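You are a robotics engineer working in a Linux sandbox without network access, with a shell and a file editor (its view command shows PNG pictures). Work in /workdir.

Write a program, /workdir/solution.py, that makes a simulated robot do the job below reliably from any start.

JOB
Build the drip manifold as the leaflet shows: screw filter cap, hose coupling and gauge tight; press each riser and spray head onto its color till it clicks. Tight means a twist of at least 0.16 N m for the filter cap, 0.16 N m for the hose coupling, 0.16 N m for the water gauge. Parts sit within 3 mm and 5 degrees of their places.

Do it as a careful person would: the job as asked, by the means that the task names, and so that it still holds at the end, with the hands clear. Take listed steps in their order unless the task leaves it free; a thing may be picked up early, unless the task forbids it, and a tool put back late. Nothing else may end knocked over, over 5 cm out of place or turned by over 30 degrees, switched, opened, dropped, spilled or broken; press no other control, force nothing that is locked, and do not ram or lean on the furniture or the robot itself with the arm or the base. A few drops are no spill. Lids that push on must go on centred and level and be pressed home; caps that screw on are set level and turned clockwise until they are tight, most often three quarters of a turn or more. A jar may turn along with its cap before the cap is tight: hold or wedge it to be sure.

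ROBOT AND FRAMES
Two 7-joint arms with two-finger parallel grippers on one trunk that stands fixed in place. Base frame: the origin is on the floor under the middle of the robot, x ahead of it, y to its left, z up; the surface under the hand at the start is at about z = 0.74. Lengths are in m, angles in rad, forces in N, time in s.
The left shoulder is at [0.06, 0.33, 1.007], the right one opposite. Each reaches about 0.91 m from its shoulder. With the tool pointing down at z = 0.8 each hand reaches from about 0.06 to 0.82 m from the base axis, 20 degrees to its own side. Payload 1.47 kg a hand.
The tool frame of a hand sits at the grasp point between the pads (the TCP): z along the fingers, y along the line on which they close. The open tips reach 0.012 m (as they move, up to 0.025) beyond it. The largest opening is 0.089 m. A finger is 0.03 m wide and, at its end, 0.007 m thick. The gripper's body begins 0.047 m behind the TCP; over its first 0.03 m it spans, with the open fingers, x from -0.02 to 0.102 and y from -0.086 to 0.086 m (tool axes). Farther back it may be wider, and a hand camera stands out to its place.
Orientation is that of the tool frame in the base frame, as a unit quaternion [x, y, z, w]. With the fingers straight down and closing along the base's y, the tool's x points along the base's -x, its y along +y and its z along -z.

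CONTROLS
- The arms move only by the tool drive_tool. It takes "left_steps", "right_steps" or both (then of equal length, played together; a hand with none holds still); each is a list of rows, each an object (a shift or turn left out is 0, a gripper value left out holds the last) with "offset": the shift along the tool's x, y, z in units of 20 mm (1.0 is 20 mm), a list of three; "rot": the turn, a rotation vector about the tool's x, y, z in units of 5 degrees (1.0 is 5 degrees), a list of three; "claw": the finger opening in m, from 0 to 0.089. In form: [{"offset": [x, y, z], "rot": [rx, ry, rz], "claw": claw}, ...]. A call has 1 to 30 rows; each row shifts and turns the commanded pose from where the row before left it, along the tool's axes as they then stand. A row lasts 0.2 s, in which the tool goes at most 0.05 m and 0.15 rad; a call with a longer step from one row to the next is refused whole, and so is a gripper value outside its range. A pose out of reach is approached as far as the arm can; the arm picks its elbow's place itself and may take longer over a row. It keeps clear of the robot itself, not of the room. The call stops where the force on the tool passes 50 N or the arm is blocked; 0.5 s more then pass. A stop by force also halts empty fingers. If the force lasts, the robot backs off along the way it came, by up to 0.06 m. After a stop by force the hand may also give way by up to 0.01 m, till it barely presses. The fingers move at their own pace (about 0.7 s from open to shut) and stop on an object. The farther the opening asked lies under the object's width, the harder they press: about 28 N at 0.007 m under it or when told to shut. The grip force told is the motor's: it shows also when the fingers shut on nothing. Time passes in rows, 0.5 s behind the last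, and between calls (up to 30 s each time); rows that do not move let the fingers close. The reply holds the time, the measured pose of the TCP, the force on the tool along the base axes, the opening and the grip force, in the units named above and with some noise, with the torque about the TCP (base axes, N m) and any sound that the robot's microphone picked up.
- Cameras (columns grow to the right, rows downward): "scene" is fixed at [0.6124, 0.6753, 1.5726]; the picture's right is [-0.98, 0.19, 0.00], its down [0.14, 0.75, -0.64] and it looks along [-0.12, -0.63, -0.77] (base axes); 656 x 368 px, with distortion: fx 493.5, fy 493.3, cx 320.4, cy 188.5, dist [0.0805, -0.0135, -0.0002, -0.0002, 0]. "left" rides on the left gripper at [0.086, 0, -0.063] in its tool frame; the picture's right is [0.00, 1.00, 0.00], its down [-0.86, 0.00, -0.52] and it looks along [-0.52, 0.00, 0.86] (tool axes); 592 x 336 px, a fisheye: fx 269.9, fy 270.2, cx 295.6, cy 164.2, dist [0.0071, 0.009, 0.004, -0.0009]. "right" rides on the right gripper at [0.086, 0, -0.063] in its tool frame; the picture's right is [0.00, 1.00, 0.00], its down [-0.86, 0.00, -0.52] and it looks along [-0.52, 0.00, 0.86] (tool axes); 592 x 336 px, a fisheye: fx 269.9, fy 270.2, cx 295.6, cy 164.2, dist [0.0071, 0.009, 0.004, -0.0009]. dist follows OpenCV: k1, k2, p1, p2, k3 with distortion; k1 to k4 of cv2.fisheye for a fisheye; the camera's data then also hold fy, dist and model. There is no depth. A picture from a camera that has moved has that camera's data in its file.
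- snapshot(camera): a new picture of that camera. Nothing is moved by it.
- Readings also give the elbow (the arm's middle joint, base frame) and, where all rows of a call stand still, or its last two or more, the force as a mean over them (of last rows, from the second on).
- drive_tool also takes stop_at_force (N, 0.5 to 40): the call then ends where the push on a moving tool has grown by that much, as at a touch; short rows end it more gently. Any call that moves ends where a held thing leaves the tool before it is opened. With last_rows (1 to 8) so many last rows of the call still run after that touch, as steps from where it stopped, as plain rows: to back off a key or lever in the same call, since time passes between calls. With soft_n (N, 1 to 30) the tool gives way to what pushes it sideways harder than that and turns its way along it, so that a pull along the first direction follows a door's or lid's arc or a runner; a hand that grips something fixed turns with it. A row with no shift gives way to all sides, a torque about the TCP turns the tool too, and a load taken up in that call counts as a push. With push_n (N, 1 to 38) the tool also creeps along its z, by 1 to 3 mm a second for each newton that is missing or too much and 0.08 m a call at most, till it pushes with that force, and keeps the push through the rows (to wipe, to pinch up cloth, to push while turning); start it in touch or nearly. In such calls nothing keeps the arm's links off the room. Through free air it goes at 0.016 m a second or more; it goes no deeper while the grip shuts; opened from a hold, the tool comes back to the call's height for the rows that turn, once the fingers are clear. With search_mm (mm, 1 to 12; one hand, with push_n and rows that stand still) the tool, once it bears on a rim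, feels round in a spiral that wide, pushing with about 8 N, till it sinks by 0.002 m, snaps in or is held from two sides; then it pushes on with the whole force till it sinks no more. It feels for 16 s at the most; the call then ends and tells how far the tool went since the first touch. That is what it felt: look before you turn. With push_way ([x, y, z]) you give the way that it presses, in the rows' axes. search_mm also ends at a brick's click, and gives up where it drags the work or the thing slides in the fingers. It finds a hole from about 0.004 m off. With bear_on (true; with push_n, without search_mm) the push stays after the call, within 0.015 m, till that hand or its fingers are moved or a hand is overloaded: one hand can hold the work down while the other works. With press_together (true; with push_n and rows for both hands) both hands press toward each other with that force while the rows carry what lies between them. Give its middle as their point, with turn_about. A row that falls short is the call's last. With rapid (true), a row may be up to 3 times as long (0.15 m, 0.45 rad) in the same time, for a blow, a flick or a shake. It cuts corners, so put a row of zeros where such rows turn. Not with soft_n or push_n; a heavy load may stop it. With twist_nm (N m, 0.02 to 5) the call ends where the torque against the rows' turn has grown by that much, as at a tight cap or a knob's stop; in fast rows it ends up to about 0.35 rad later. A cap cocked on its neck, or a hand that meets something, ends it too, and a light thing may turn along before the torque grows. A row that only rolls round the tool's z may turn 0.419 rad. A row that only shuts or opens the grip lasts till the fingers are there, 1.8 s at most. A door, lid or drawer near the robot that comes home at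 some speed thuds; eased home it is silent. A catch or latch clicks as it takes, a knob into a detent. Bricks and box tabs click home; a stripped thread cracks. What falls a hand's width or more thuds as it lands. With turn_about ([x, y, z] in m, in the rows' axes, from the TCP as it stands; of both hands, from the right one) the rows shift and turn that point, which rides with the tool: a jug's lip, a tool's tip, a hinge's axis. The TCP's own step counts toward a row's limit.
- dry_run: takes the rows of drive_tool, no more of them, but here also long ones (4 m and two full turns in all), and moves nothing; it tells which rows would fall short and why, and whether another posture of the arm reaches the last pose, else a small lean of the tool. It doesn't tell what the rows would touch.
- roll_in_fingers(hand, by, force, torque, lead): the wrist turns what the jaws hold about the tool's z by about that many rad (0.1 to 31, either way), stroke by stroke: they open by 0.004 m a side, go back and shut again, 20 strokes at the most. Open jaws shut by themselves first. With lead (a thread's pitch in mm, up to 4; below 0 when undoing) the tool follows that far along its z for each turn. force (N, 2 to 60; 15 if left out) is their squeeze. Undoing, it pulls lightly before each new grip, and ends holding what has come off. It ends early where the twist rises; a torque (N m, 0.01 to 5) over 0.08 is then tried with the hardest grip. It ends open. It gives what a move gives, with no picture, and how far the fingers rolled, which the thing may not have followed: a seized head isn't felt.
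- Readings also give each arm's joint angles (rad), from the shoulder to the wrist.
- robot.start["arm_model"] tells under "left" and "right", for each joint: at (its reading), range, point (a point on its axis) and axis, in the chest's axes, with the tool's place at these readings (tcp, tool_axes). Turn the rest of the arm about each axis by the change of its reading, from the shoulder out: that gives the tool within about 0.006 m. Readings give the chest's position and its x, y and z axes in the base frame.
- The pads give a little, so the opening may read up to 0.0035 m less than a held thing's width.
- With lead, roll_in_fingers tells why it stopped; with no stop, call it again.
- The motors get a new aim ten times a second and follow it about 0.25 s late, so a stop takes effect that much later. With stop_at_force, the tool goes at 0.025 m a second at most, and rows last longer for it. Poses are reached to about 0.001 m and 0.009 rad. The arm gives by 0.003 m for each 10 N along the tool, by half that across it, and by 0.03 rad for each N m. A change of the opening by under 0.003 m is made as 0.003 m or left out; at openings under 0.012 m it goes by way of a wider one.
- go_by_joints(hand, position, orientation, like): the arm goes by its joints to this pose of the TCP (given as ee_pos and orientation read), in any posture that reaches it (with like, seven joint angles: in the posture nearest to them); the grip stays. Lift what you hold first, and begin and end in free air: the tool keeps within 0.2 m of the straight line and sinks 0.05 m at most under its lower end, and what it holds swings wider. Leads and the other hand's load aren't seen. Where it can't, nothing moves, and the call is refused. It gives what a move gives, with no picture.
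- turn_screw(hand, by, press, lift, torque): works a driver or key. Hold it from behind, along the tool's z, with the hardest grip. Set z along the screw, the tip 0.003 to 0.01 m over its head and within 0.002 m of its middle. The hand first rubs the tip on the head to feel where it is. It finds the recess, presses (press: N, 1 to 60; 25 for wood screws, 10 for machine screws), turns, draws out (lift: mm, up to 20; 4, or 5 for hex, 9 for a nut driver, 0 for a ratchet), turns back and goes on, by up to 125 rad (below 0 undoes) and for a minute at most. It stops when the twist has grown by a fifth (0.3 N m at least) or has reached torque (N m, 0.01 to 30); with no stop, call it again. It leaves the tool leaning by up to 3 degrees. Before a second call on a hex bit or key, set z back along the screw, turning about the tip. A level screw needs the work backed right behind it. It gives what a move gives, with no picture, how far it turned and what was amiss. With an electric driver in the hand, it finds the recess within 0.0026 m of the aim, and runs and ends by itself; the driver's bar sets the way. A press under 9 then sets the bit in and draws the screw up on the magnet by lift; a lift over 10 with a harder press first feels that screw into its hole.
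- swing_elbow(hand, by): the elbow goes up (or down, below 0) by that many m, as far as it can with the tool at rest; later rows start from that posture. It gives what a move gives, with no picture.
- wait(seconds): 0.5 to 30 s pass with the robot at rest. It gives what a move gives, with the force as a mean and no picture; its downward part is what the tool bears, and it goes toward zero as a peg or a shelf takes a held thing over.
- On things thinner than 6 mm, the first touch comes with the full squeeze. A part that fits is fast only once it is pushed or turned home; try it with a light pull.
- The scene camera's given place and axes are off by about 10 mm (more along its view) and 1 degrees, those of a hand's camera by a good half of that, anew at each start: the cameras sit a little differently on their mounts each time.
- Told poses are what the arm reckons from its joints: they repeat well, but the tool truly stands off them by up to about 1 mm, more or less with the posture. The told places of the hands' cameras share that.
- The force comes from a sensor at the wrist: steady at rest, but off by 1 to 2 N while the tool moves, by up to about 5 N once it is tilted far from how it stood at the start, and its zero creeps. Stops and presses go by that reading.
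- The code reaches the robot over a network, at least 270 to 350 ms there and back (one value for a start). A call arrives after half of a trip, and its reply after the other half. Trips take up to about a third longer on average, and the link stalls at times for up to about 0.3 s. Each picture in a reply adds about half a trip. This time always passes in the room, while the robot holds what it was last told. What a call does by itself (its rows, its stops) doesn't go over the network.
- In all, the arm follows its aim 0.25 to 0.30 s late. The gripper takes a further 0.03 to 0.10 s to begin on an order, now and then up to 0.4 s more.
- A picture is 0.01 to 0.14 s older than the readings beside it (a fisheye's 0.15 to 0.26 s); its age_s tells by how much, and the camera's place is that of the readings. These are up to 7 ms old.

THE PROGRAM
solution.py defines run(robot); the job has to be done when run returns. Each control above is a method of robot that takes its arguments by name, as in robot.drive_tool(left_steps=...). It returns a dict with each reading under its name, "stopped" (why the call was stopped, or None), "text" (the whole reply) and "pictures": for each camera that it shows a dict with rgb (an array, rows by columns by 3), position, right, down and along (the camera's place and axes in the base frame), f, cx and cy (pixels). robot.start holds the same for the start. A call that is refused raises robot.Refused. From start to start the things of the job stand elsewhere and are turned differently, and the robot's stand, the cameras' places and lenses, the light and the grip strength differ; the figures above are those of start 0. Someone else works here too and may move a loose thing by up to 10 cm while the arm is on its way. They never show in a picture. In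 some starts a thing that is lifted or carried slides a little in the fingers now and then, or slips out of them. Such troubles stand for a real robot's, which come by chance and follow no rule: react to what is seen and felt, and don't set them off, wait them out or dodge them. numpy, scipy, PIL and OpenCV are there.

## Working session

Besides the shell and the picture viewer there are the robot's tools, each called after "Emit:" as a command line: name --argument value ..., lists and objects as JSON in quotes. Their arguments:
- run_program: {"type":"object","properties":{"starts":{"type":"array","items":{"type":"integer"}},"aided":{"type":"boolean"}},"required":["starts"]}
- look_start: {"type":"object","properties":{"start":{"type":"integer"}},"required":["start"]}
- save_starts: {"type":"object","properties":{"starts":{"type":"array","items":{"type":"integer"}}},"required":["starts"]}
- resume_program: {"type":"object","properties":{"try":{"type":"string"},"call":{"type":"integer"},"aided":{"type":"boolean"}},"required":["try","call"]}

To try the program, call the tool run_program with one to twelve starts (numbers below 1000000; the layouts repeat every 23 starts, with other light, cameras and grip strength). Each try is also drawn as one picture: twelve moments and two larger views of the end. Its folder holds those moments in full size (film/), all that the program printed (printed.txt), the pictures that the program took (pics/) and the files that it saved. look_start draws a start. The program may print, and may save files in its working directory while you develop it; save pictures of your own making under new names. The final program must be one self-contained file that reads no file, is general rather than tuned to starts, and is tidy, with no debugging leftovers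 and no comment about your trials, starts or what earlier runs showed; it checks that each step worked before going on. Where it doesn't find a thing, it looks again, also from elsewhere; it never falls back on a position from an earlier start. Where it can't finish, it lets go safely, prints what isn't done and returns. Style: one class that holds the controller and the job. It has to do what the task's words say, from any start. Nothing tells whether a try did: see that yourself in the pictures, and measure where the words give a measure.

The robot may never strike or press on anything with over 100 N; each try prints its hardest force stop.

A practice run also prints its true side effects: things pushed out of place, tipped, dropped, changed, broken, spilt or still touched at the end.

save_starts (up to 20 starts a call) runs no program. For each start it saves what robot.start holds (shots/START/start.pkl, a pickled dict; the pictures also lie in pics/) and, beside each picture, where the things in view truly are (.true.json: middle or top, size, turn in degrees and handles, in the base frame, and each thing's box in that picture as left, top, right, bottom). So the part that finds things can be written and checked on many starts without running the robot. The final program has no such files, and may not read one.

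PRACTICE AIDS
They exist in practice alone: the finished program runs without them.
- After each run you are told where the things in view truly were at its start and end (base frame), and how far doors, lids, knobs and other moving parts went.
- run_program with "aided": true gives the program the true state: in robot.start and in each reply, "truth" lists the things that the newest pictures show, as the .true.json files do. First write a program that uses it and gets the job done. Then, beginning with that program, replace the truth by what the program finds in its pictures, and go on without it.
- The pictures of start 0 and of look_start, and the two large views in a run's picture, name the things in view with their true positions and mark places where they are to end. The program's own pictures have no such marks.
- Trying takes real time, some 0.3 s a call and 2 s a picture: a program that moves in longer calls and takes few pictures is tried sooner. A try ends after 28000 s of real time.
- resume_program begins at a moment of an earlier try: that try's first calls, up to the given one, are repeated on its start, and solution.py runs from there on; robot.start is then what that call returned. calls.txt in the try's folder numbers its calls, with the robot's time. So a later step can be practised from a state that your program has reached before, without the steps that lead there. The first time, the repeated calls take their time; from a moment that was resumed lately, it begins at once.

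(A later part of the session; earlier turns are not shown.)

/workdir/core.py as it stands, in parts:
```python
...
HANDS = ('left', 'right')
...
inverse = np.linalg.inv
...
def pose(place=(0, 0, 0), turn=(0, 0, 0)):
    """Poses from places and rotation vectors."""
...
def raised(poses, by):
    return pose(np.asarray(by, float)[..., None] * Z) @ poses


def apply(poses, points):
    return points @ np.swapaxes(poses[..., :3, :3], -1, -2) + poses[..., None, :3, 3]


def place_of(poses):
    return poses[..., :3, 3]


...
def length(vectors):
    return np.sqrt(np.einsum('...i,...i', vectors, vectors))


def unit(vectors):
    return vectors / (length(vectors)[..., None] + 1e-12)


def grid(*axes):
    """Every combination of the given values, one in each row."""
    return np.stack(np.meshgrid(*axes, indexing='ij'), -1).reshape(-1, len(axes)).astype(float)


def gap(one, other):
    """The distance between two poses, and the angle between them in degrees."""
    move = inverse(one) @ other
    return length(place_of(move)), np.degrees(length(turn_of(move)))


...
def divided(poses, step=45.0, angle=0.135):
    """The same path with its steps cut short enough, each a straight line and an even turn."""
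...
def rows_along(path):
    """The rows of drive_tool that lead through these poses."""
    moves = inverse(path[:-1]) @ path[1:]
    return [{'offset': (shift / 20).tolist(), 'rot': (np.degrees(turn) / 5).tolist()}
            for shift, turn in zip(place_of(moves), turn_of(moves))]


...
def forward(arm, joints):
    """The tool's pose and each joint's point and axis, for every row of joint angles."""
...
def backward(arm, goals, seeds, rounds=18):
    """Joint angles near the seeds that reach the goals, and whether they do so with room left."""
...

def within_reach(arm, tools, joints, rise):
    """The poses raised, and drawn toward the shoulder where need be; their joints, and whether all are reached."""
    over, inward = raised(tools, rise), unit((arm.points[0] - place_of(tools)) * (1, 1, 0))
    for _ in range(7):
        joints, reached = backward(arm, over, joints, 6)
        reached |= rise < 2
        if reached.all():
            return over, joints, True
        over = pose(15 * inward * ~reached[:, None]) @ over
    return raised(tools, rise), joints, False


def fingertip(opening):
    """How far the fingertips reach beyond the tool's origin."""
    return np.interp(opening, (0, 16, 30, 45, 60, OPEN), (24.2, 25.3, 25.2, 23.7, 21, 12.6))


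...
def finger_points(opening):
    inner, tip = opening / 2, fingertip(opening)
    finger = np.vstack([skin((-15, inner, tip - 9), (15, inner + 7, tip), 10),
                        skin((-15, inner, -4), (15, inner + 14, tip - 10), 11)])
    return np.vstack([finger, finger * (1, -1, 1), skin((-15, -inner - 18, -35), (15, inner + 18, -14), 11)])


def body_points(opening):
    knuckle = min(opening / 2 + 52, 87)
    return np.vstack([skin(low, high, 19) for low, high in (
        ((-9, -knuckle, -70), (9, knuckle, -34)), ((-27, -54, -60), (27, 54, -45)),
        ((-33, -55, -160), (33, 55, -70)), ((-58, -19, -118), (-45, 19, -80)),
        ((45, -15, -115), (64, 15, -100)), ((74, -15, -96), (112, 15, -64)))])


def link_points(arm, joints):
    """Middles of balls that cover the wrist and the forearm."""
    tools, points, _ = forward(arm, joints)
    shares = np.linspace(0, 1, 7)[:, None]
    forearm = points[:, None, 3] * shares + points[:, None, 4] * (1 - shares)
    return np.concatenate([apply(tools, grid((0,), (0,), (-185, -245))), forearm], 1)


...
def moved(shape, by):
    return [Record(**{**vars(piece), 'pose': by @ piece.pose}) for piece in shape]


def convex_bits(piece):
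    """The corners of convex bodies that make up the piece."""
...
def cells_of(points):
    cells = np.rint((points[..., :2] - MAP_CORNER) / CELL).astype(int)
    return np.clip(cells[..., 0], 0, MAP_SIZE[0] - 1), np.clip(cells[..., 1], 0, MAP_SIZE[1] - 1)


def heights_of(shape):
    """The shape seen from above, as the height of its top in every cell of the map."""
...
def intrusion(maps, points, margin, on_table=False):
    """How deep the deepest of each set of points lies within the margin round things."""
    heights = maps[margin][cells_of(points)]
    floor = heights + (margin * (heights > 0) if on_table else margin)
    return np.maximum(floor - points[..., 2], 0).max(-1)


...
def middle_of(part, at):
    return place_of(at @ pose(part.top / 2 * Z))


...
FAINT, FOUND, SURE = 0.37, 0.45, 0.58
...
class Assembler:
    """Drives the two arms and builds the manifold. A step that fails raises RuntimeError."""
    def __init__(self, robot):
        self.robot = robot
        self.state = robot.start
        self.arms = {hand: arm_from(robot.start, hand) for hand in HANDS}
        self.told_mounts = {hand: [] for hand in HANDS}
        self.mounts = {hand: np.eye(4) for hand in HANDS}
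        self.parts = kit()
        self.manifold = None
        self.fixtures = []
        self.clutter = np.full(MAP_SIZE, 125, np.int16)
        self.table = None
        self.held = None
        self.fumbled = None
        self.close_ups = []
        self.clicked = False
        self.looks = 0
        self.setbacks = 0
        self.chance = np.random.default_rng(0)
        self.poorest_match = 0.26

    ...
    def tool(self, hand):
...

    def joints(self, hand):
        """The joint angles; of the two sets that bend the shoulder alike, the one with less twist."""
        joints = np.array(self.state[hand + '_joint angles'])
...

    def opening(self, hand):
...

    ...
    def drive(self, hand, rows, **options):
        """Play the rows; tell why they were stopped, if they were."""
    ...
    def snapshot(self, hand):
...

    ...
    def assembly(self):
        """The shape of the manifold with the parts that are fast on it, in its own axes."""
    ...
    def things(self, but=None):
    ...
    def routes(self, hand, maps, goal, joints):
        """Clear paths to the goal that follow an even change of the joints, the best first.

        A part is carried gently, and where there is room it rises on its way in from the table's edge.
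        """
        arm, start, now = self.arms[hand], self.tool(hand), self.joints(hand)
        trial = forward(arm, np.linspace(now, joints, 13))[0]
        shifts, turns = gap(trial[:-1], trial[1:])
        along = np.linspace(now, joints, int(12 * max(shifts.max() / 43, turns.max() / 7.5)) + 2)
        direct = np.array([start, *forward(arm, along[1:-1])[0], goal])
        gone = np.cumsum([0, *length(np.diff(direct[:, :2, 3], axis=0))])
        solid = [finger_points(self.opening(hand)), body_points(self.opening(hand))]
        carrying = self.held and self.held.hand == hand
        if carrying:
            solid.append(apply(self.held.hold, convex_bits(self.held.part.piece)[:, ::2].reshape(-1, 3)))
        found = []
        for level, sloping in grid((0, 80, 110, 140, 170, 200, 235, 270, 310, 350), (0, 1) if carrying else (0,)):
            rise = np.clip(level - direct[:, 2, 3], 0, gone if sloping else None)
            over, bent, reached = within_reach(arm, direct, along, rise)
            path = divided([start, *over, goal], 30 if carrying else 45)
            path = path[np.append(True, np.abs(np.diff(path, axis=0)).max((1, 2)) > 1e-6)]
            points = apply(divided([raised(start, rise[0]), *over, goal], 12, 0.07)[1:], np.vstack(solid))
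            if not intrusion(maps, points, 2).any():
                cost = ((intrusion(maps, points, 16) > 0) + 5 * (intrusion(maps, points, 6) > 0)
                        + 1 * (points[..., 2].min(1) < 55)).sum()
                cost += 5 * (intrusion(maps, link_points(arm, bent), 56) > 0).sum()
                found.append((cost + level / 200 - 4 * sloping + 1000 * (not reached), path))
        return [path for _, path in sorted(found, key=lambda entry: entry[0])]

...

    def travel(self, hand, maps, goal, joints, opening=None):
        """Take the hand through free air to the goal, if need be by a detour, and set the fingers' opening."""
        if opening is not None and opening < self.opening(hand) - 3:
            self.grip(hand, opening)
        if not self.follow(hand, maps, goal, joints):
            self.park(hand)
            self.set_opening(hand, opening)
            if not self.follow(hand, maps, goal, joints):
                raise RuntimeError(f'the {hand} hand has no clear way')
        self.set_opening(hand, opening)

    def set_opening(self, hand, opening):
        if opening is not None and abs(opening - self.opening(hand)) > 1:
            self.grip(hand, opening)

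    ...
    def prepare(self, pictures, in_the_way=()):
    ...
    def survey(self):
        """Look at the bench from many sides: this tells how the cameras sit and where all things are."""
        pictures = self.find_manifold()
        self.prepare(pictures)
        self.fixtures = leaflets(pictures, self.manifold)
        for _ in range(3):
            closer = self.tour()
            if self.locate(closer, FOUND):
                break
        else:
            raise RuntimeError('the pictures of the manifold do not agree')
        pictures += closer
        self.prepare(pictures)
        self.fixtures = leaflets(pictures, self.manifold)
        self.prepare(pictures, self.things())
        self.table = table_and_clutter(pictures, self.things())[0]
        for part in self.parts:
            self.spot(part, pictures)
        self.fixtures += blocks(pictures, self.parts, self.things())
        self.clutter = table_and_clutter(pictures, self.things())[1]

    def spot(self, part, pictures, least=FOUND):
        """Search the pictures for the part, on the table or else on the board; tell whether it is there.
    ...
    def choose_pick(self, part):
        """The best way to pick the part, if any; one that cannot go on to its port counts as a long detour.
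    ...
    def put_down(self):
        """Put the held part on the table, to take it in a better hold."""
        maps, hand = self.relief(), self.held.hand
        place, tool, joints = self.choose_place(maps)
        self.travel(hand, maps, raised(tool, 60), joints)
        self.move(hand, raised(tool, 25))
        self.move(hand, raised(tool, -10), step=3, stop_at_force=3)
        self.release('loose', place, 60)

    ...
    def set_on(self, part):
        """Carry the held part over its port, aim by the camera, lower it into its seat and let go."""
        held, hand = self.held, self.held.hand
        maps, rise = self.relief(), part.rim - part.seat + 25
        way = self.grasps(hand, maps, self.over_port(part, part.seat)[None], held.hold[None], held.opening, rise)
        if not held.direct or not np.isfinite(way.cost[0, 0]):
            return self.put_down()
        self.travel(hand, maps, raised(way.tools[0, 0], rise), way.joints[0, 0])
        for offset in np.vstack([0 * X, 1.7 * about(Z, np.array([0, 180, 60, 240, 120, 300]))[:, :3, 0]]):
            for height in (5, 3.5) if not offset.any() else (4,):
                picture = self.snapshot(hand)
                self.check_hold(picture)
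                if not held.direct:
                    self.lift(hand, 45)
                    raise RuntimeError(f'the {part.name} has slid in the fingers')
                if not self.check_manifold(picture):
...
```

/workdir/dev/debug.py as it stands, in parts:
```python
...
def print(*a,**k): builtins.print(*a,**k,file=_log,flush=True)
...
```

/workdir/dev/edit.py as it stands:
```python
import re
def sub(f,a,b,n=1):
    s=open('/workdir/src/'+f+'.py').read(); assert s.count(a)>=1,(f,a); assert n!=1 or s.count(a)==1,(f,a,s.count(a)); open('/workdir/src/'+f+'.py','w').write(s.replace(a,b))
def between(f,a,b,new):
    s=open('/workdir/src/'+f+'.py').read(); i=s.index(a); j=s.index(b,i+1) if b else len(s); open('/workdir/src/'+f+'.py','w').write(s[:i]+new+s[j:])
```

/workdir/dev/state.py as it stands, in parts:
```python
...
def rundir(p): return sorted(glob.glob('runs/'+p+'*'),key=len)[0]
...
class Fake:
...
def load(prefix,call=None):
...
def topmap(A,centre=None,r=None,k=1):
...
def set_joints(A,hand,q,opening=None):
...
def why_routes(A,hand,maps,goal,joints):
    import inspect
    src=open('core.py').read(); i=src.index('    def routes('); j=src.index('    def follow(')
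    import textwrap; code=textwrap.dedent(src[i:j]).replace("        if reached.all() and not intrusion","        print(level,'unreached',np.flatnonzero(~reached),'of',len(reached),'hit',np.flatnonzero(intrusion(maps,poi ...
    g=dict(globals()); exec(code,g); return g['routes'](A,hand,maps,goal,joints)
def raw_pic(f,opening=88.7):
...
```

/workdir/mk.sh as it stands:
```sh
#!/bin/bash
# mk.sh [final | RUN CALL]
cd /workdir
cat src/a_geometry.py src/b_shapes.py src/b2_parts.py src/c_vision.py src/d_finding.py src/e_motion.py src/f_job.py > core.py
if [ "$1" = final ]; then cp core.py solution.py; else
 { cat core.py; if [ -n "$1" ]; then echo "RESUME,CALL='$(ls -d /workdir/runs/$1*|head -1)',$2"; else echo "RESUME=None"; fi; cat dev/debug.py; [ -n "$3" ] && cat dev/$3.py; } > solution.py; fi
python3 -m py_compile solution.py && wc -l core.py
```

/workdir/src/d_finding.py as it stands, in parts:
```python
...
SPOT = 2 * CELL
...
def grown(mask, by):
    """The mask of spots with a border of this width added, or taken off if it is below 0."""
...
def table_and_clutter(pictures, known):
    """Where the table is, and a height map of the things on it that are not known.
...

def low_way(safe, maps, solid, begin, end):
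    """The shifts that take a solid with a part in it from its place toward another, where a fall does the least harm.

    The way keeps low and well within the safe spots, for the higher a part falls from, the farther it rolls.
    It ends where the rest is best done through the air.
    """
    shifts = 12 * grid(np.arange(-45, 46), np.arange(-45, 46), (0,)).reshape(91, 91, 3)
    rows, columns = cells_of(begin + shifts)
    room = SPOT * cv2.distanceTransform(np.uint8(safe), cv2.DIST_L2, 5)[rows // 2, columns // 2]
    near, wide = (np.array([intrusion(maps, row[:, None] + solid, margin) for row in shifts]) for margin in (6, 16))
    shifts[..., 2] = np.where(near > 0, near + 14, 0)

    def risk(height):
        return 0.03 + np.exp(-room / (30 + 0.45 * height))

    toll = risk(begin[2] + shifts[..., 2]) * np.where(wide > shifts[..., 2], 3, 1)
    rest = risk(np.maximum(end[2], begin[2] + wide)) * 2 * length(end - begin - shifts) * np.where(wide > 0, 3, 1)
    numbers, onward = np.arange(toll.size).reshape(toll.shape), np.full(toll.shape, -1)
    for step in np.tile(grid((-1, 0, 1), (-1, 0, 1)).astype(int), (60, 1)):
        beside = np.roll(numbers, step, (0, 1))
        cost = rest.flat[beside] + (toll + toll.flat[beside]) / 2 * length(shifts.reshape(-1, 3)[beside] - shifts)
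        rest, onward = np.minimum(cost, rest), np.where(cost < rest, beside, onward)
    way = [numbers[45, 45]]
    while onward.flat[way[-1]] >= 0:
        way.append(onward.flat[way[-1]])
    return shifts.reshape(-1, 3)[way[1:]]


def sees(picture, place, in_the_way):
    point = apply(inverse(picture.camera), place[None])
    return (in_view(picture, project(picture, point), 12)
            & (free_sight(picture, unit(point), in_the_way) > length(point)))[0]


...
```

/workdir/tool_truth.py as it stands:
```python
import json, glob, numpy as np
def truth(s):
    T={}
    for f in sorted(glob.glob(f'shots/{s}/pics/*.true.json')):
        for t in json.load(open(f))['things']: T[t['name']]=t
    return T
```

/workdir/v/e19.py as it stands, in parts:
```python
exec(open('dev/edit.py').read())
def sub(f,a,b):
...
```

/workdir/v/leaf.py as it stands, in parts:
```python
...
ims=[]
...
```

```bash
cd /workdir && cat > v/e20.py <<'E'
exec(open('dev/edit.py').read())
between('e_motion','    def routes(','        arm, start, now','''    def solid(self, hand):
        """Points over the hand and any part that it holds, in the tool's axes."""
        points = [finger_points(self.opening(hand)), body_points(self.opening(hand))]
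        if self.held and self.held.hand == hand:
            points.append(apply(self.held.hold, convex_bits(self.held.part.piece)[:, ::2].reshape(-1, 3)))
        return np.vstack(points)

    def routes(self, hand, maps, goal, joints):
        """Clear paths to the goal that follow an even change of the joints, the best first.

        A part is carried gently, and where there is room it rises on its way.
        """
''')
between('e_motion','        solid = [finger_points(self.opening(hand)), body_points(self.opening(hand))]\n        carrying','        for level, sloping','''        solid, carrying, found = self.solid(hand), self.held and self.held.hand == hand, []
''')
sub('e_motion','[1:], np.vstack(solid))','[1:], solid)')
between('e_motion','    def follow(','    def travel(','''    def go_along(self, hand, path):
        """Go along the path if the arm can; tell whether it did."""
        coarse = path[np.unique(np.linspace(0, len(path) - 1, 31).round().astype(int))]
        if 'fall short' in self.robot.dry_run(**{hand + '_steps': rows_along(coarse)})['text']:
            return False
        stopped = self.drive(hand, rows_along(path) + [{}])
        if stopped or np.greater(gap(self.tool(hand), path[-1]), (10, 5)).any():
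            raise RuntimeError(f'the {hand} hand did not arrive ({stopped})')
        return True

    def follow(self, hand, maps, goal, joints):
        """Go along the best clear path that the arm can do; tell whether there was one."""
        if np.abs(joints - self.joints(hand)).max() < 1.5 and np.less(gap(self.tool(hand), goal), (12, 12)).all():
            return not self.move(hand, goal)
        return any(self.go_along(hand, path) for path in self.routes(hand, maps, goal, joints))

''')
sub('e_motion','    def set_opening(','''    def carry(self, maps, goal, joints):
        """Take the held part to the goal: low over the table as far as there is a way, then through the air."""
        held, hand = self.held, self.held.hand
        arm, start, solid = self.arms[hand], self.tool(hand), self.solid(hand)
        safe = grown(grown(self.table, 68), -68) & (heights_of(self.fixtures)[::2, ::2] < 20)
        shifts = low_way(safe, maps, apply(start, solid), *middle_of(held.part, np.array([start, goal]) @ held.hold))
        path = pose(shifts) @ start
        bent, reached = backward(arm, path, self.joints(hand))
        free = reached & (intrusion(maps, link_points(arm, bent), 56) == 0)
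        path = divided([start, *path[1:np.append(free[1:], False).argmin() + 1]], 20)
        if len(path) > 3 and not intrusion(maps, apply(divided(path, 4)[3:], solid), 2).any():
            self.go_along(hand, path)
        self.travel(hand, maps, goal, joints)

    def set_opening(''')
sub('d_finding','[way[1:]]','[way]')
sub('f_job','self.travel(hand, maps, raised(tool, 60), joints)\n','self.carry(maps, raised(tool, 60), joints)\n')
sub('f_job','self.travel(hand, maps, raised(way.tools[0, 0], rise), way.joints[0, 0])','self.carry(maps, raised(way.tools[0, 0], rise), way.joints[0, 0])')
E
./py v/e20.py && ./mk.sh final && cat > v/carry.py <<'E'
import sys
exec(open('dev/state.py').read())
class Stop(Exception): pass
class Sim(Assembler):
    low=True
    def go_along(s,hand,path):
        q=s.joints(hand)
        for t in path[1:]: q=backward(s.arms[hand],t[None],q,6)[0][0]
        s.paths.append(path); set_joints(s,hand,q); return True
    def move(s,hand,goal,*a,**k): s.go_along(hand,divided([s.tool(hand),goal])); return None
    def carry(s,maps,goal,joints):
        t=time.process_time()
        if s.low: Assembler.carry(s,maps,goal,joints)
        else: s.travel(s.held.hand,maps,goal,joints)
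        s.cpu=time.process_time()-t
        raise Stop
def prepared(s):
    D=pickle.load(open('v/S/%d.pkl'%s,'rb')); A=Sim(Fake(pickle.load(open(f'shots/{s%23}/start.pkl','rb')))); vars(A).update(D['A']); return A
def metric(A,paths,held):
    safe=grown(grown(A.table,68),-68)&(heights_of(A.fixtures)[::2,::2]<20); room=SPOT*cv2.distanceTransform(np.uint8(safe),cv2.DIST_L2,5)
    p=middle_of(held.part,np.vstack([q[1:] for q in paths])@held.hold); r,c=cells_of(p)
    return p,np.exp(-room[r//2,c//2]/(30+0.45*p[:,2]))
if __name__=='__main__':
  out=[]; ims=[]
  for s in map(int,sys.argv[2:]):
    A=prepared(s); im=topmap(A); R=[]
    for part in A.parts:
        if part.state=='loose':
            for hand in HANDS: set_joints(A,hand,[0.87 if hand=='left' else 1.1,0,0,2,0,1.3,0])
            way=A.choose_pick(part)
            if way:
                res=[]
                for low in (False,True):
                    A.low,A.paths,A.held,part.state=low,[],way,'held'; way.opening=way.width+6
                    set_joints(A,way.hand,backward(A.arms[way.hand],raised(way.tool,30)[None],way.joints)[0][0],way.width)
                    try: A.set_on(part)
                    except Stop: pass
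                    except RuntimeError as e: print(s,part.name,low,e); break
                    p,risk=metric(A,A.paths,way); res.append((risk.mean(),risk.max(),risk.sum(),len(risk),p[:,2].max(),len(A.paths[0])*(len(A.paths)>1),A.cpu))
                    r,c=cells_of(p); pts=np.stack([im.shape[1]-1-c,im.shape[0]-1-r],1).astype(np.int32)
                    cv2.polylines(im,[pts],False,(255,255,255) if low else (0,0,0),1)
                    if low: cv2.circle(im,tuple(map(int,pts[max(res[-1][5]-2,0)])),2,(0,0,255),-1)
                else: R.append(res); out.append((s,part.name,res))
        A.held=None; part.state='done'
    R=np.array(R); print(s,len(R),'old',R[:,0,:5].mean(0),'new',R[:,1].mean(0),'no low',(R[:,1,5]==0).sum())
    i,j=cells_of(place_of(A.manifold)); i,j=im.shape[0]-1-i,im.shape[1]-1-j; ims.append(im[i-140:i+140,j-210:j+210])
  pickle.dump(out,open('v/carry_%s.pkl'%sys.argv[1],'wb'))
  while len(ims)%3: ims.append(0*ims[0])
  cv2.imwrite('v/carry_%s.png'%sys.argv[1],np.vstack([np.hstack(ims[k:k+3]) for k in range(0,len(ims),3)]))
E
export OMP_NUM_THREADS=1; time (./py v/carry.py a 262 266 268 276 254 255 & ./py v/carry.py b 256 257 258 259 260 261; wait)
```

```text
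1959 core.py
256 12 old [  0.39   0.53   9.38  22.75 168.06] new [  0.22   0.41   8.16  34.58 157.61  17.67   0.69] no low 0
257 12 old [  0.37   0.54   9.54  23.33 167.52] new [  0.24   0.5    8.    30.83 162.1   11.92   0.71] no low 0
258 12 old [  0.43   0.59   9.92  21.75 167.18] new [  0.26   0.55   8.43  30.83 167.38  11.08   0.69] no low 1
259 12 old [  0.45   0.63   9.25  19.75 177.18] new [  0.25   0.54   7.2   27.08 163.84  11.67   0.65] no low 0
260 12 old [  0.39   0.55   9.06  21.08 159.87] new [  0.21   0.48   6.03  28.5  148.91  14.08   0.65] no low 0
261 12 old [  0.37   0.54   7.42  19.5  159.05] new [  0.27   0.51   6.95  25.5  158.08   8.67   0.67] no low 4
262 12 old [  0.46   0.61  10.45  22.25 168.73] new [  0.32   0.53  10.11  30.92 164.55  11.67   0.67] no low 0
266 11 old [  0.4    0.55   9.14  21.64 172.  ] new [  0.24   0.42   7.13  29.64 157.51  14.36   0.67] no low 1
268 12 old [  0.38   0.54   8.44  21.83 158.1 ] new [  0.25   0.52   8.36  31.67 155.6   16.5    0.68] no low 2
276 12 old [  0.44   0.61   9.42  20.75 160.83] new [  0.28   0.57   8.85  28.92 163.78  11.33   0.64] no low 0
254 12 old [  0.4    0.59   9.85  20.92 163.31] new [  0.29   0.55   9.65  29.25 163.72  11.5    0.68] no low 2
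255 12 old [  0.44   0.61  10.18  23.5  171.69] new [  0.28   0.53   9.69  33.67 174.63  14.33   0.69] no low 0
real	2m3.529s
user	3m37.914s
sys	0m0.808s
```

View /workdir/v/carry_a.png

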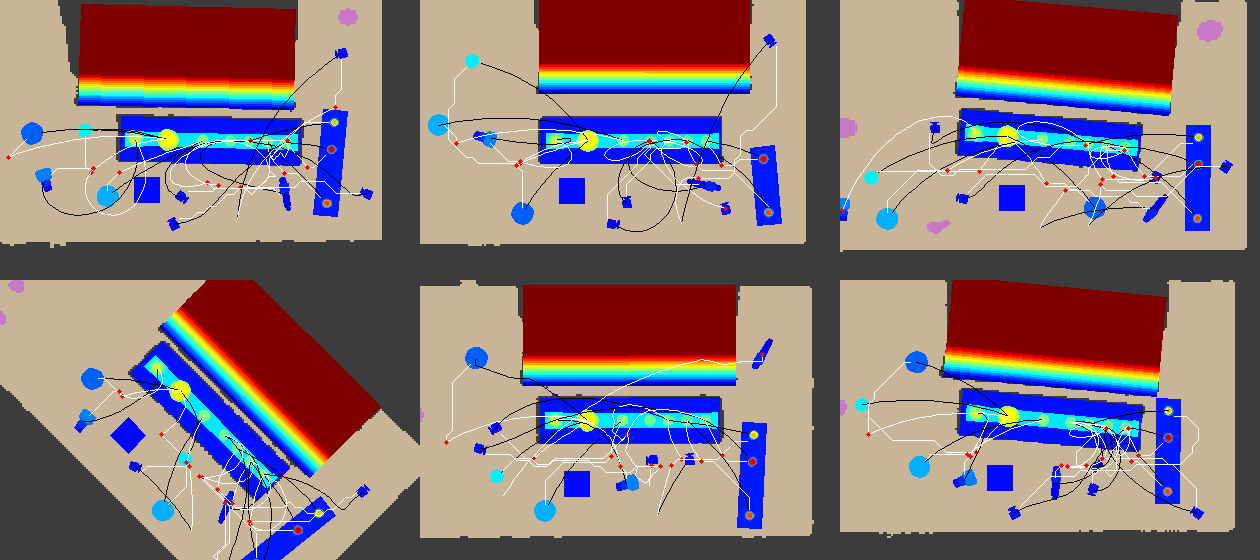

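```bash
cd /workdir && cat > v/e21.py <<'E'
exec(open('dev/edit.py').read())
between('a_geometry','def within_reach(','def fingertip(','''def within_reach(arm, tools, joints, shifts):
    """The poses shifted, and drawn toward the shoulder where need be; their joints, and whether all are reached."""
    over, inward = pose(shifts) @ tools, unit((arm.points[0] - place_of(tools)) * (1, 1, 0))
    for _ in range(7):
        joints, reached = backward(arm, over, joints, 6)
        reached |= length(shifts) < 2
        if reached.all():
            return over, joints, True
        over = pose(15 * inward * ~reached[:, None]) @ over
    return pose(shifts) @ tools, joints, False


''')
between('d_finding','def low_way(','def sees(','''def room_to_roll(table, fixtures):
    """For each spot, how far a part may roll before it is off the table or under a leaflet."""
    safe = grown(grown(table, 68), -68) & (heights_of(fixtures)[::2, ::2] < 20)
    return SPOT * cv2.distanceTransform(np.uint8(safe), cv2.DIST_L2, 5)


def fall_risk(room, places):
    """How likely a part that falls from each place is lost: the higher it falls from, the farther it rolls."""
    rows, columns = cells_of(places)
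    return np.exp(-room[rows // 2, columns // 2] / (30 + 0.45 * places[..., 2]))


def low_way(room, maps, solid, begin, end):
    """The shifts that take the solid, with a part in it, from the part's place toward another at the least risk.

    The way ends where the rest is best done through the air.
    """
    shifts = 12 * grid(np.arange(-45, 46), np.arange(-45, 46), (0,)).reshape(91, 91, 3)
    near, wide = (np.array([intrusion(maps, row[:, None] + solid, margin) for row in shifts]) for margin in (6, 16))
    aloft = begin + shifts + np.maximum(end[2] - begin[2], wide)[..., None] * Z
    shifts[..., 2] = np.where(near > 0, near + 14, 0)
    toll = (0.03 + fall_risk(room, begin + shifts)) * np.where(wide > shifts[..., 2], 3, 1)
    rest = (0.2 + fall_risk(room, aloft)) * (length(end - aloft) + 2 * wide + 200)
    numbers, onward = np.arange(toll.size).reshape(toll.shape), np.full(toll.shape, -1)
    for step in np.tile(grid((-1, 0, 1), (-1, 0, 1)).astype(int), (60, 1)):
        beside = np.roll(numbers, step, (0, 1))
        cost = rest.flat[beside] + (toll + toll.flat[beside]) / 2 * length(shifts.reshape(-1, 3)[beside] - shifts)
        rest, onward = np.minimum(cost, rest), np.where(cost < rest, beside, onward)
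    way = [numbers[45, 45]]
    while onward.flat[way[-1]] >= 0:
        way.append(onward.flat[way[-1]])
    return shifts.reshape(-1, 3)[way]


''')
between('e_motion','    def routes(','    def go_along(','''    def routes(self, hand, maps, goal, joints):
        """Clear paths to the goal that turn the hand as an even change of the joints does, the best first.

        A part is carried gently, and if it can be, rising on its way and without swinging out to the table's edge.
        """
        arm, start, now = self.arms[hand], self.tool(hand), self.joints(hand)
        trial = forward(arm, np.linspace(now, joints, 13))[0]
        shifts, turns = gap(trial[:-1], trial[1:])
        along = np.linspace(now, joints, int(12 * max(shifts.max() / 43, turns.max() / 7.5)) + 2)
        direct = np.array([start, *forward(arm, along[1:-1])[0], goal])
        swing = place_of(direct) - np.linspace(place_of(start), place_of(goal), len(direct))
        solid, carrying, found = self.solid(hand), self.held and self.held.hand == hand, []
        for level, sloping, straight in grid((0, 80, 110, 140, 170, 200, 235, 270, 310, 350),
                                             *2 * [(0, 1) if carrying else (0,)]):
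            line = place_of(direct) - straight * swing
            gone = np.cumsum([0, *np.maximum(length(np.diff(line[:, :2], axis=0)), 18)])
            rise = np.clip(level - line[:, 2], 0, gone if sloping else None)
            over, bent, reached = within_reach(arm, direct, along, np.outer(rise, Z) - straight * swing)
            path = divided([start, *over, goal], 30 if carrying else 45)
            path = path[np.append(True, np.abs(np.diff(path, axis=0)).max((1, 2)) > 1e-6)]
            points = apply(divided([raised(start, rise[0]), *over, goal], 12, 0.07)[1:], solid)
            if not intrusion(maps, points, 2).any():
                cost = ((intrusion(maps, points, 16) > 0) + 5 * (intrusion(maps, points, 6) > 0)
                        + (0.3 if carrying else 1) * (points[..., 2].min(1) < 55)).sum()
                cost += 5 * (intrusion(maps, link_points(arm, bent), 56) > 0).sum()
                cost += 3 * fall_risk(self.room, place_of(path)).sum() if carrying else 0
                found.append((cost + level / 200 + 1000 * (not reached), path))
        return [path for _, path in sorted(found, key=lambda entry: entry[0])]

''')
between('e_motion','        safe = grown(grown(self.table, 68), -68)','        bent, reached = backward(arm, path','''        begin, end = middle_of(held.part, np.array([start, goal]) @ held.hold)
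        path = pose(low_way(self.room, maps, apply(start, solid), begin, end)) @ start
''')
sub('e_motion','        self.table = None\n','        self.table = None\n        self.room = None\n')
sub('e_motion','''        self.clutter = table_and_clutter(pictures, self.things())[1]
''','''        self.clutter = table_and_clutter(pictures, self.things())[1]
        self.room = room_to_roll(self.table, self.fixtures)
''')
E
./py v/e21.py && ./mk.sh final && export OMP_NUM_THREADS=1 && (./py v/cache.py 254 & ./py v/cache.py 255; wait) && time (./py v/carry.py a 262 266 268 276 254 255 & ./py v/carry.py b 256 257 258 259 260 261; wait)
```

```text
1970 core.py
256 12 old [  0.31   0.45   6.2   19.67 149.48] new [  0.2    0.38   6.3   30.92 144.63  14.33   0.88] no low 1
257 12 old [  0.31   0.46   6.5   19.58 151.91] new [  0.21   0.45   6.61  30.08 153.68  12.42   0.91] no low 0
258 12 old [  0.4    0.55   8.13  19.   160.34] new [  0.23   0.51   6.7   27.92 152.72  12.25   0.9 ] no low 0
259 12 old [  0.38   0.57   6.41  16.33 156.37] new [  0.23   0.51   6.05  25.58 152.96  12.5    0.84] no low 0
260 12 old [  0.33   0.49   6.64  18.17 145.77] new [  0.2    0.46   5.64  27.42 140.25  14.08   0.88] no low 0
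261 12 old [  0.31   0.48   5.21  16.42 150.34] new [  0.22   0.46   5.76  25.58 154.03  11.33   0.82] no low 1
262 12 old [  0.39   0.51   7.46  19.08 158.95] new [  0.26   0.49   7.24  27.25 156.7   11.     0.88] no low 0
266 11 old [  0.33   0.47   6.69  18.82 158.64] new [  0.19   0.37   4.99  27.45 144.88  14.36   0.82] no low 0
268 12 old [  0.3    0.43   5.78  19.25 147.14] new [  0.19   0.42   5.37  28.92 143.22  15.58   0.85] no low 2
276 12 old [  0.36   0.56   6.49  17.83 143.99] new [  0.25   0.54   6.81  26.25 145.49  11.5    0.87] no low 0
254 12 old [  0.35   0.54   6.99  17.42 138.9 ] new [  0.24   0.49   6.92  27.75 143.24  12.33   0.89] no low 3
255 12 old [  0.35   0.48   7.28  21.   161.73] new [  0.22   0.43   6.56  29.58 161.73  12.08   0.88] no low 0
real	2m25.291s
user	4m33.611s
sys	0m0.834s
```

View /workdir/v/carry_a.png

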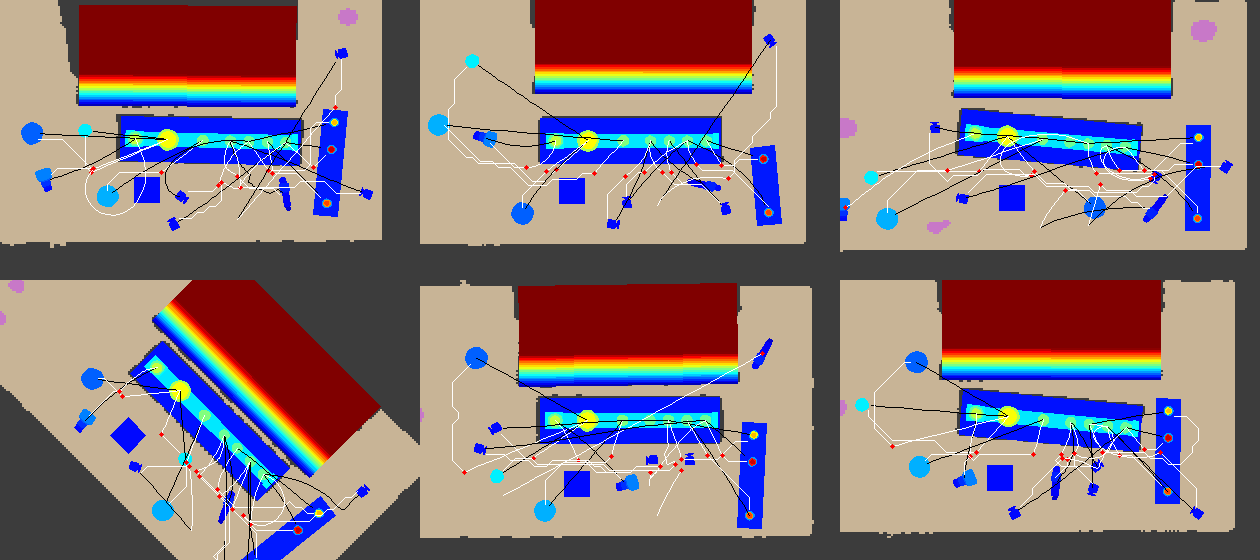

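```bash
cd /workdir && cat > v/e22.py <<'E'
exec(open('dev/edit.py').read())
between('d_finding','    aloft = begin + shifts','    numbers, onward','''    flights = np.linspace(shifts, end - begin, 20)
    under = np.clip(np.rint(flights / 12).astype(int) + 45, 0, 90)
    flights[..., 2] = level = np.maximum(wide[under[..., 0], under[..., 1]].max(0), end[2] - begin[2])
    shifts[..., 2] = np.where(near > 0, near + 14, 0)
    toll = (0.03 + fall_risk(room, begin + shifts)) * np.where(wide > shifts[..., 2], 3, 1)
    rest = (0.2 + fall_risk(room, begin + flights).mean(0)) * (length(flights[-1] - flights[0]) + 1.5 * level + 100)
''')
sub('d_finding','The way ends where the rest is best done through the air.','The way ends where the rest is best done in a straight flight.')
E
./py v/e22.py && ./mk.sh final && export OMP_NUM_THREADS=1 && time (./py v/carry.py a 262 266 268 276 254 255 & ./py v/carry.py b 256 257 258 259 260 261; wait); ./py - <<'E'
import pickle,numpy as np
np.set_printoptions(precision=2,suppress=True)
R=pickle.load(open('v/carry_a.pkl','rb'))+pickle.load(open('v/carry_b.pkl','rb'))
for s,n,r in sorted(R,key=lambda e:-e[2][1][2])[:12]: print(s,n,np.array(r[0][:5]),np.array(r[1][:6]))
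E
```

```text
1972 core.py
256 12 old [  0.31   0.45   6.2   19.67 149.48] new [  0.19   0.38   6.7   34.42 147.19  17.67   0.87] no low 0
257 12 old [  0.31   0.46   6.5   19.58 151.91] new [  0.21   0.45   6.91  32.08 151.47  14.92   0.92] no low 0
258 12 old [  0.4    0.55   8.13  19.   160.34] new [  0.23   0.51   6.85  29.33 152.72  13.42   0.76] no low 0
259 12 old [  0.38   0.57   6.41  16.33 156.37] new [  0.23   0.51   6.05  26.5  152.29  13.42   0.7 ] no low 1
260 12 old [  0.33   0.49   6.64  18.17 145.77] new [  0.2    0.46   5.7   28.17 138.71  15.67   0.75] no low 0
261 12 old [  0.31   0.48   5.21  16.42 150.34] new [  0.21   0.46   5.78  26.5  152.51  12.75   0.72] no low 0
262 12 old [  0.39   0.51   7.46  19.08 158.95] new [  0.24   0.49   7.74  30.83 152.84  14.58   0.88] no low 0
266 11 old [  0.33   0.47   6.69  18.82 158.64] new [  0.19   0.37   5.11  28.64 144.88  15.45   0.83] no low 0
268 12 old [  0.3    0.43   5.78  19.25 147.14] new [  0.18   0.42   5.73  31.75 142.44  18.33   0.74] no low 1
276 12 old [  0.36   0.56   6.49  17.83 143.99] new [  0.25   0.54   6.87  26.58 145.22  12.67   0.73] no low 0
254 12 old [  0.35   0.54   6.99  17.42 138.9 ] new [  0.23   0.5    7.3   29.58 145.74  13.92   0.79] no low 1
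255 12 old [  0.35   0.48   7.28  21.   161.73] new [  0.21   0.43   7.    32.92 161.73  14.92   0.79] no low 0
254 red riser [  0.54   1.    21.1   39.   180.98] [  0.54   1.    21.1   39.   180.98   0.  ]
257 blue spray head [  0.48   0.59  21.82  45.   238.7 ] [  0.33   0.58  18.84  57.   238.7   11.  ]
260 red spray head [  0.57   0.63  25.12  44.   204.4 ] [  0.26   0.51  15.5   59.   174.4   16.  ]
258 red riser [  0.51   0.63  21.02  41.   132.51] [  0.22   0.5   15.28  69.   119.47  32.  ]
258 blue spray head [  0.6    0.69  20.56  34.   237.67] [  0.28   0.61  15.14  55.   237.67  18.  ]
262 yellow spray head [  0.37   0.51  11.4   31.   174.4 ] [  0.33   0.55  15.    46.   204.4   10.  ]
255 blue spray head [  0.43   0.52  12.91  30.   239.4 ] [  0.28   0.49  14.51  51.   239.4   19.  ]
254 blue spray head [  0.4    0.53  15.51  39.   202.67] [  0.21   0.53  13.87  67.   202.67  33.  ]
257 yellow spray head [  0.32   0.49  11.57  36.   172.67] [  0.21   0.53  13.85  66.   202.67  33.  ]
276 hose coupling [  0.34   0.56  11.43  34.   149.68] [  0.32   0.56  13.22  41.   149.68   7.  ]
276 green spray head [  0.41   0.61   9.5   23.   202.67] [  0.32   0.61  12.65  40.   202.67  19.  ]
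262 blue spray head [  0.46   0.54  11.55  25.   237.67] [  0.3    0.5   12.63  42.   202.67  19.  ]
real	2m10.367s
user	4m4.780s
sys	0m1.306s
```

View /workdir/v/carry_a.png

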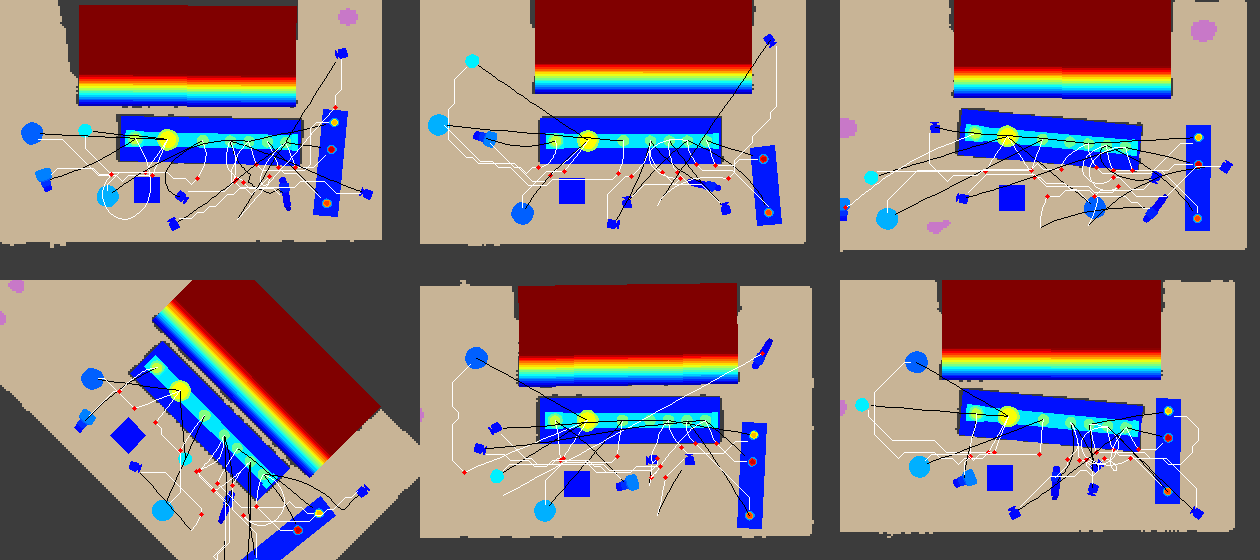

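```bash
cd /workdir && cat > v/carry2.py <<'E'
import sys
exec(open('v/carry.py').read().split("if __name__")[0])
_lw=low_way
def low_way(room,maps,solid,begin,end):
    r=_lw(room,maps,solid,begin,end); hand=A.held.hand; start=A.tool(hand); arm=A.arms[hand]
    path=pose(r)@start; bent,reached=backward(arm,path,A.joints(hand)); link=intrusion(maps,link_points(arm,bent),56)
    hit=intrusion(maps,apply(divided(path,4)[3:],A.solid(hand)),2) if len(path)>1 else np.zeros(1)
    if not reached.all() or link.any() or hit.any(): print(S,A.held.part.name,hand,'n',len(r),'top',r[:,2].max().round(),'unreached',np.flatnonzero(~reached)[:1],(~reached).sum(),bent[(~reached).argmax()],'link',np.flatnonzero(link)[:1],link.max().round(),'hit',np.flatnonzero(hit)[:1],(hit>0).sum(),hit.max(initial=0).round())
    raise Stop
for S in map(int,sys.argv[1:]):
    A=prepared(S)
    for part in A.parts:
        if part.state=='loose':
            for hand in HANDS: set_joints(A,hand,[0.87 if hand=='left' else 1.1,0,0,2,0,1.3,0])
            way=A.choose_pick(part)
            if way:
                A.paths,A.held,part.state=[],way,'held'; way.opening=way.width+6
                set_joints(A,way.hand,backward(A.arms[way.hand],raised(way.tool,30)[None],way.joints)[0][0],way.width)
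                try: A.set_on(part)
                except Stop: pass
        A.held=None; part.state='done'
E
export OMP_NUM_THREADS=1; (./py v/carry2.py 262 266 268 276 254 255 & ./py v/carry2.py 256 257 258 259 260 261; wait)
```

```text
257 yellow spray head left n 32 top 27.0 unreached [31] 1 [ 0.77  1.35 -0.12  0.55  0.03  1.44  1.78] link [] 0.0 hit [] 0 0.0
257 blue spray head left n 36 top 0.0 unreached [11] 25 [ 0.73  0.79 -0.33  1.4   0.24  1.17  2.94] link [29] 232.0 hit [] 0 0.0
260 red spray head left n 27 top 0.0 unreached [16] 11 [ 0.85  0.57 -0.34  1.81  0.25  0.8   2.96] link [] 0.0 hit [] 0 0.0
262 green spray head right n 31 top 0.0 unreached [10] 21 [ 0.04  0.72  0.08  1.73  0.18  0.2  -0.34] link [] 0.0 hit [] 0 0.0
266 blue spray head right n 35 top 37.0 unreached [24] 11 [ 0.12  0.23  0.06  2.57  2.56  0.74 -2.94] link [] 0.0 hit [] 0 0.0
268 hose coupling left n 20 top 0.0 unreached [1] 19 [-0.43  0.12 -0.02  2.53  1.48  0.2   1.32] link [] 0.0 hit [] 0 0.0
254 filter cap left n 37 top 0.0 unreached [20] 5 [ 0.05  0.3   0.14  2.32  0.31  0.2  -0.59] link [] 0.0 hit [] 0 0.0
254 red riser right n 56 top 74.0 unreached [43] 13 [ 0.01  0.68  0.61  1.9   1.72  0.2  -2.28] link [] 0.0 hit [43] 5 9.0
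254 blue spray head left n 39 top 27.0 unreached [31] 8 [ 0.8   1.32 -0.14  0.55  0.06  1.43  1.99] link [33] 239.0 hit [] 0 0.0
```

```bash
cd /workdir && cat > v/e23.py <<'E'
exec(open('dev/edit.py').read())
sub('d_finding','''    return shifts.reshape(-1, 3)[way]
''','''    way = shifts.reshape(-1, 3)[way]
    way[:, 2] = np.max([np.pad(way[:, 2], 1)[k:k + len(way)] for k in range(3)], 0)
    return way
''')
between('e_motion','        path = pose(low_way(','        self.travel(hand, maps, goal, joints)\n\n    def set_op','''        path = pose(low_way(self.room, maps, apply(start, solid), begin, end)) @ start
        bent, reached = backward(arm, path[1:], self.joints(hand))
        between = apply((path[:-1] + path[1:]) / 2, solid)
        free = reached & (intrusion(maps, link_points(arm, bent), 56) + intrusion(maps, between, 2) == 0)
        steps = np.append(free, False).argmin()
        if steps > 2:
            self.go_along(hand, divided([start, *path[int(path[0, 2, 3] == start[2, 3]):steps + 1]], 20))
''')
E
./py v/e23.py && ./mk.sh final && export OMP_NUM_THREADS=1 && time (./py v/carry.py a 254 262 263 264 265 267 & ./py v/carry.py b 269 270 271 272 273 274 275; wait); ./py - <<'E'
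import pickle,numpy as np
np.set_printoptions(precision=2,suppress=True)
R=pickle.load(open('v/carry_a.pkl','rb'))+pickle.load(open('v/carry_b.pkl','rb'))
for s,n,r in sorted(R,key=lambda e:-e[2][1][2])[:8]: print(s,n,np.array(r[0][:5]),np.array(r[1][:6]))
E
```

```text
1975 core.py
254 12 old [  0.35   0.54   6.99  17.42 138.9 ] new [  0.2    0.44   6.32  31.   140.04  17.92   0.95] no low 0
262 12 old [  0.39   0.51   7.46  19.08 158.95] new [  0.24   0.49   7.75  30.67 152.84  14.42   0.92] no low 0
263 12 old [  0.33   0.48   5.88  17.25 159.12] new [  0.22   0.45   5.6   26.83 152.12  13.25   0.85] no low 0
264 12 old [  0.36   0.57   7.74  19.5  161.5 ] new [  0.24   0.5    6.88  29.5  150.79  15.08   0.84] no low 1
265 12 old [  0.34   0.51   5.32  15.75 150.5 ] new [  0.24   0.51   6.24  27.17 158.36  14.08   0.84] no low 0
267 12 old [  0.34   0.51   7.54  21.67 160.06] new [  0.2    0.45   6.86  34.67 143.4   17.33   0.89] no low 0
269 12 old [  0.33   0.46   6.02  18.33 159.47] new [  0.22   0.42   7.11  30.75 158.22  14.42   0.96] no low 0
270 12 old [  0.31   0.51   6.03  18.17 144.59] new [  0.23   0.45   6.58  29.33 144.08  14.25   0.87] no low 0
271 12 old [  0.33   0.49   5.52  16.67 152.36] new [  0.21   0.49   6.15  29.5  153.51  15.08   0.85] no low 0
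272 12 old [  0.32   0.42   6.94  21.   156.71] new [  0.2    0.41   7.08  33.75 156.6   15.42   0.93] no low 0
273 12 old [  0.32   0.46   5.92  18.17 150.73] new [  0.22   0.46   6.66  30.   148.46  14.17   0.84] no low 0
274 11 old [  0.33   0.54   5.88  17.82 164.66] new [  0.18   0.49   5.71  32.64 154.67  18.18   0.83] no low 0
275 12 old [  0.37   0.49   6.54  17.67 159.3 ] new [  0.21   0.43   6.18  29.42 154.59  16.08   0.89] no low 0
272 green spray head [  0.49   0.63  19.77  40.   238.7 ] [  0.28   0.51  16.9   61.   203.7   17.  ]
270 yellow spray head [  0.41   0.66  14.08  34.   174.4 ] [  0.3    0.55  15.53  52.   204.4   19.  ]
262 yellow spray head [  0.37   0.51  11.4   31.   174.4 ] [  0.33   0.55  15.    46.   204.4   10.  ]
264 green spray head [  0.43   0.64  17.74  41.   237.67] [  0.33   0.56  14.59  44.   202.67   7.  ]
254 blue spray head [  0.4    0.53  15.51  39.   202.67] [  0.21   0.53  13.96  67.   202.67  33.  ]
273 green spray head [  0.41   0.57   9.38  23.   203.7 ] [  0.36   0.58  13.77  38.   203.7   12.  ]
267 red spray head [  0.34   0.53  13.75  41.   202.67] [  0.27   0.49  13.39  50.   172.67   8.  ]
272 blue spray head [  0.4    0.53  11.28  28.   202.67] [  0.31   0.44  12.85  41.   202.67   9.  ]
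real	3m2.797s
user	5m20.604s
sys	0m1.299s
```

```bash
cd /workdir && ./py - <<'E'
exec(open('dev/edit.py').read())
sub('e_motion','*path[int(path[0, 2, 3] == start[2, 3]):steps + 1]]','*path[:steps + 1]]')
E
./mk.sh final; cat > v/s268b.py <<'E'
exec(open('v/carry.py').read().split("if __name__")[0])
A=prepared(268); A.P={p.name:p for p in A.parts}
for p in A.parts[:5]: p.state='done'
part=A.P['yellow riser']; part.state='lost'; run=rundir('063_start268')
for ks in ((388,392),(430,),(513,516)):
    P=[raw_pic(glob.glob(run+'/pics/%d_*.png'%k)[0]) for k in ks]
    A.prepare(P,moved(A.assembly(),A.manifold)+A.fixtures)
    print(ks,A.spot(part,P,SURE),A.spot(part,P),apply(inverse(A.manifold),middle_of(part,part.at)[None]),part.at[:3,2])
    w=A.choose_pick(part); print(w and (w.hand,w.width,w.opening,w.direct,w.tool[:3,2],place_of(w.hold)))
E
./py v/s268b.py; cat v/tight.py | head -50
```

```text
1975 core.py
(388, 392) True True [[209.1   89.46   8.57]] [ 0.18  0.98 -0.07]
('right', np.float64(17.6), np.float64(24.6), np.False_, array([ 0.12,  0.65, -0.75]), array([-23.14,   0.  ,   8.15]))
(430,) True True [[208.97  89.16   8.57]] [ 0.19  0.98 -0.07]
('right', np.float64(17.6), np.float64(24.6), np.False_, array([ 0.12,  0.65, -0.75]), array([-23.14,   0.  ,   8.15]))
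(513, 516) True True [[209.15  89.51   8.57]] [ 0.17  0.98 -0.07]
('right', np.float64(81.0), np.float64(91.0), np.False_, array([ 0.18, -0.06, -0.98]), array([ -5.  , -40.5 ,  11.92]))
exec(open('dev/state.py').read())
import re
ims=[]
for run in ('031_start37','031_start32','030_start32'):
    L=open(rundir(run)+'/log.txt').read().split('\n')
    k=[i for i,l in enumerate(L) if 'no room to grasp' in l][0]
    l=L[k-1]; call=int(l.split('call ')[1].split()[0]); name=l[3:].split(' loose')[0]
    A=load(run,call); p=A.P[name]; p.state='loose'
    m=inverse(A.manifold)@p.at
    print(run,call,name,middle_of(p,m),m[:3,2])
    ims.append(topmap(A,middle_of(p,p.at),200,2))
h=max(i.shape[0] for i in ims)
cv2.imwrite('v/a.png',np.hstack([cv2.copyMakeBorder(i,0,h-i.shape[0],0,4,0) for i in ims]))
```

```bash
cd /workdir && sed -n 388,395p runs/063_start268/calls.txt; cat > solution.py <<'E'
def run(robot):
    def show(r):
        print(r['time'], r['right_ee_pos'], r['right_width'], r['right_grasp_force'], r['right_wrist_force'], r['stopped'])
    show(robot.start)
    robot.snapshot(camera='right')
    show(robot.drive_tool(right_steps=[{'claw': 0}]))
    robot.snapshot(camera='right')
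    show(robot.drive_tool(right_steps=[{'offset': [0, 0, -1]}, {}]))
    robot.snapshot(camera='right')
E
```

```text
388 844.3 s snapshot
389 847.4 s drive_tool
390 847.7 s snapshot
391 850.1 s drive_tool
392 851.8 s drive_tool
393 853.6 s drive_tool
394 855.2 s drive_tool
395 866.9 s dry_run
```

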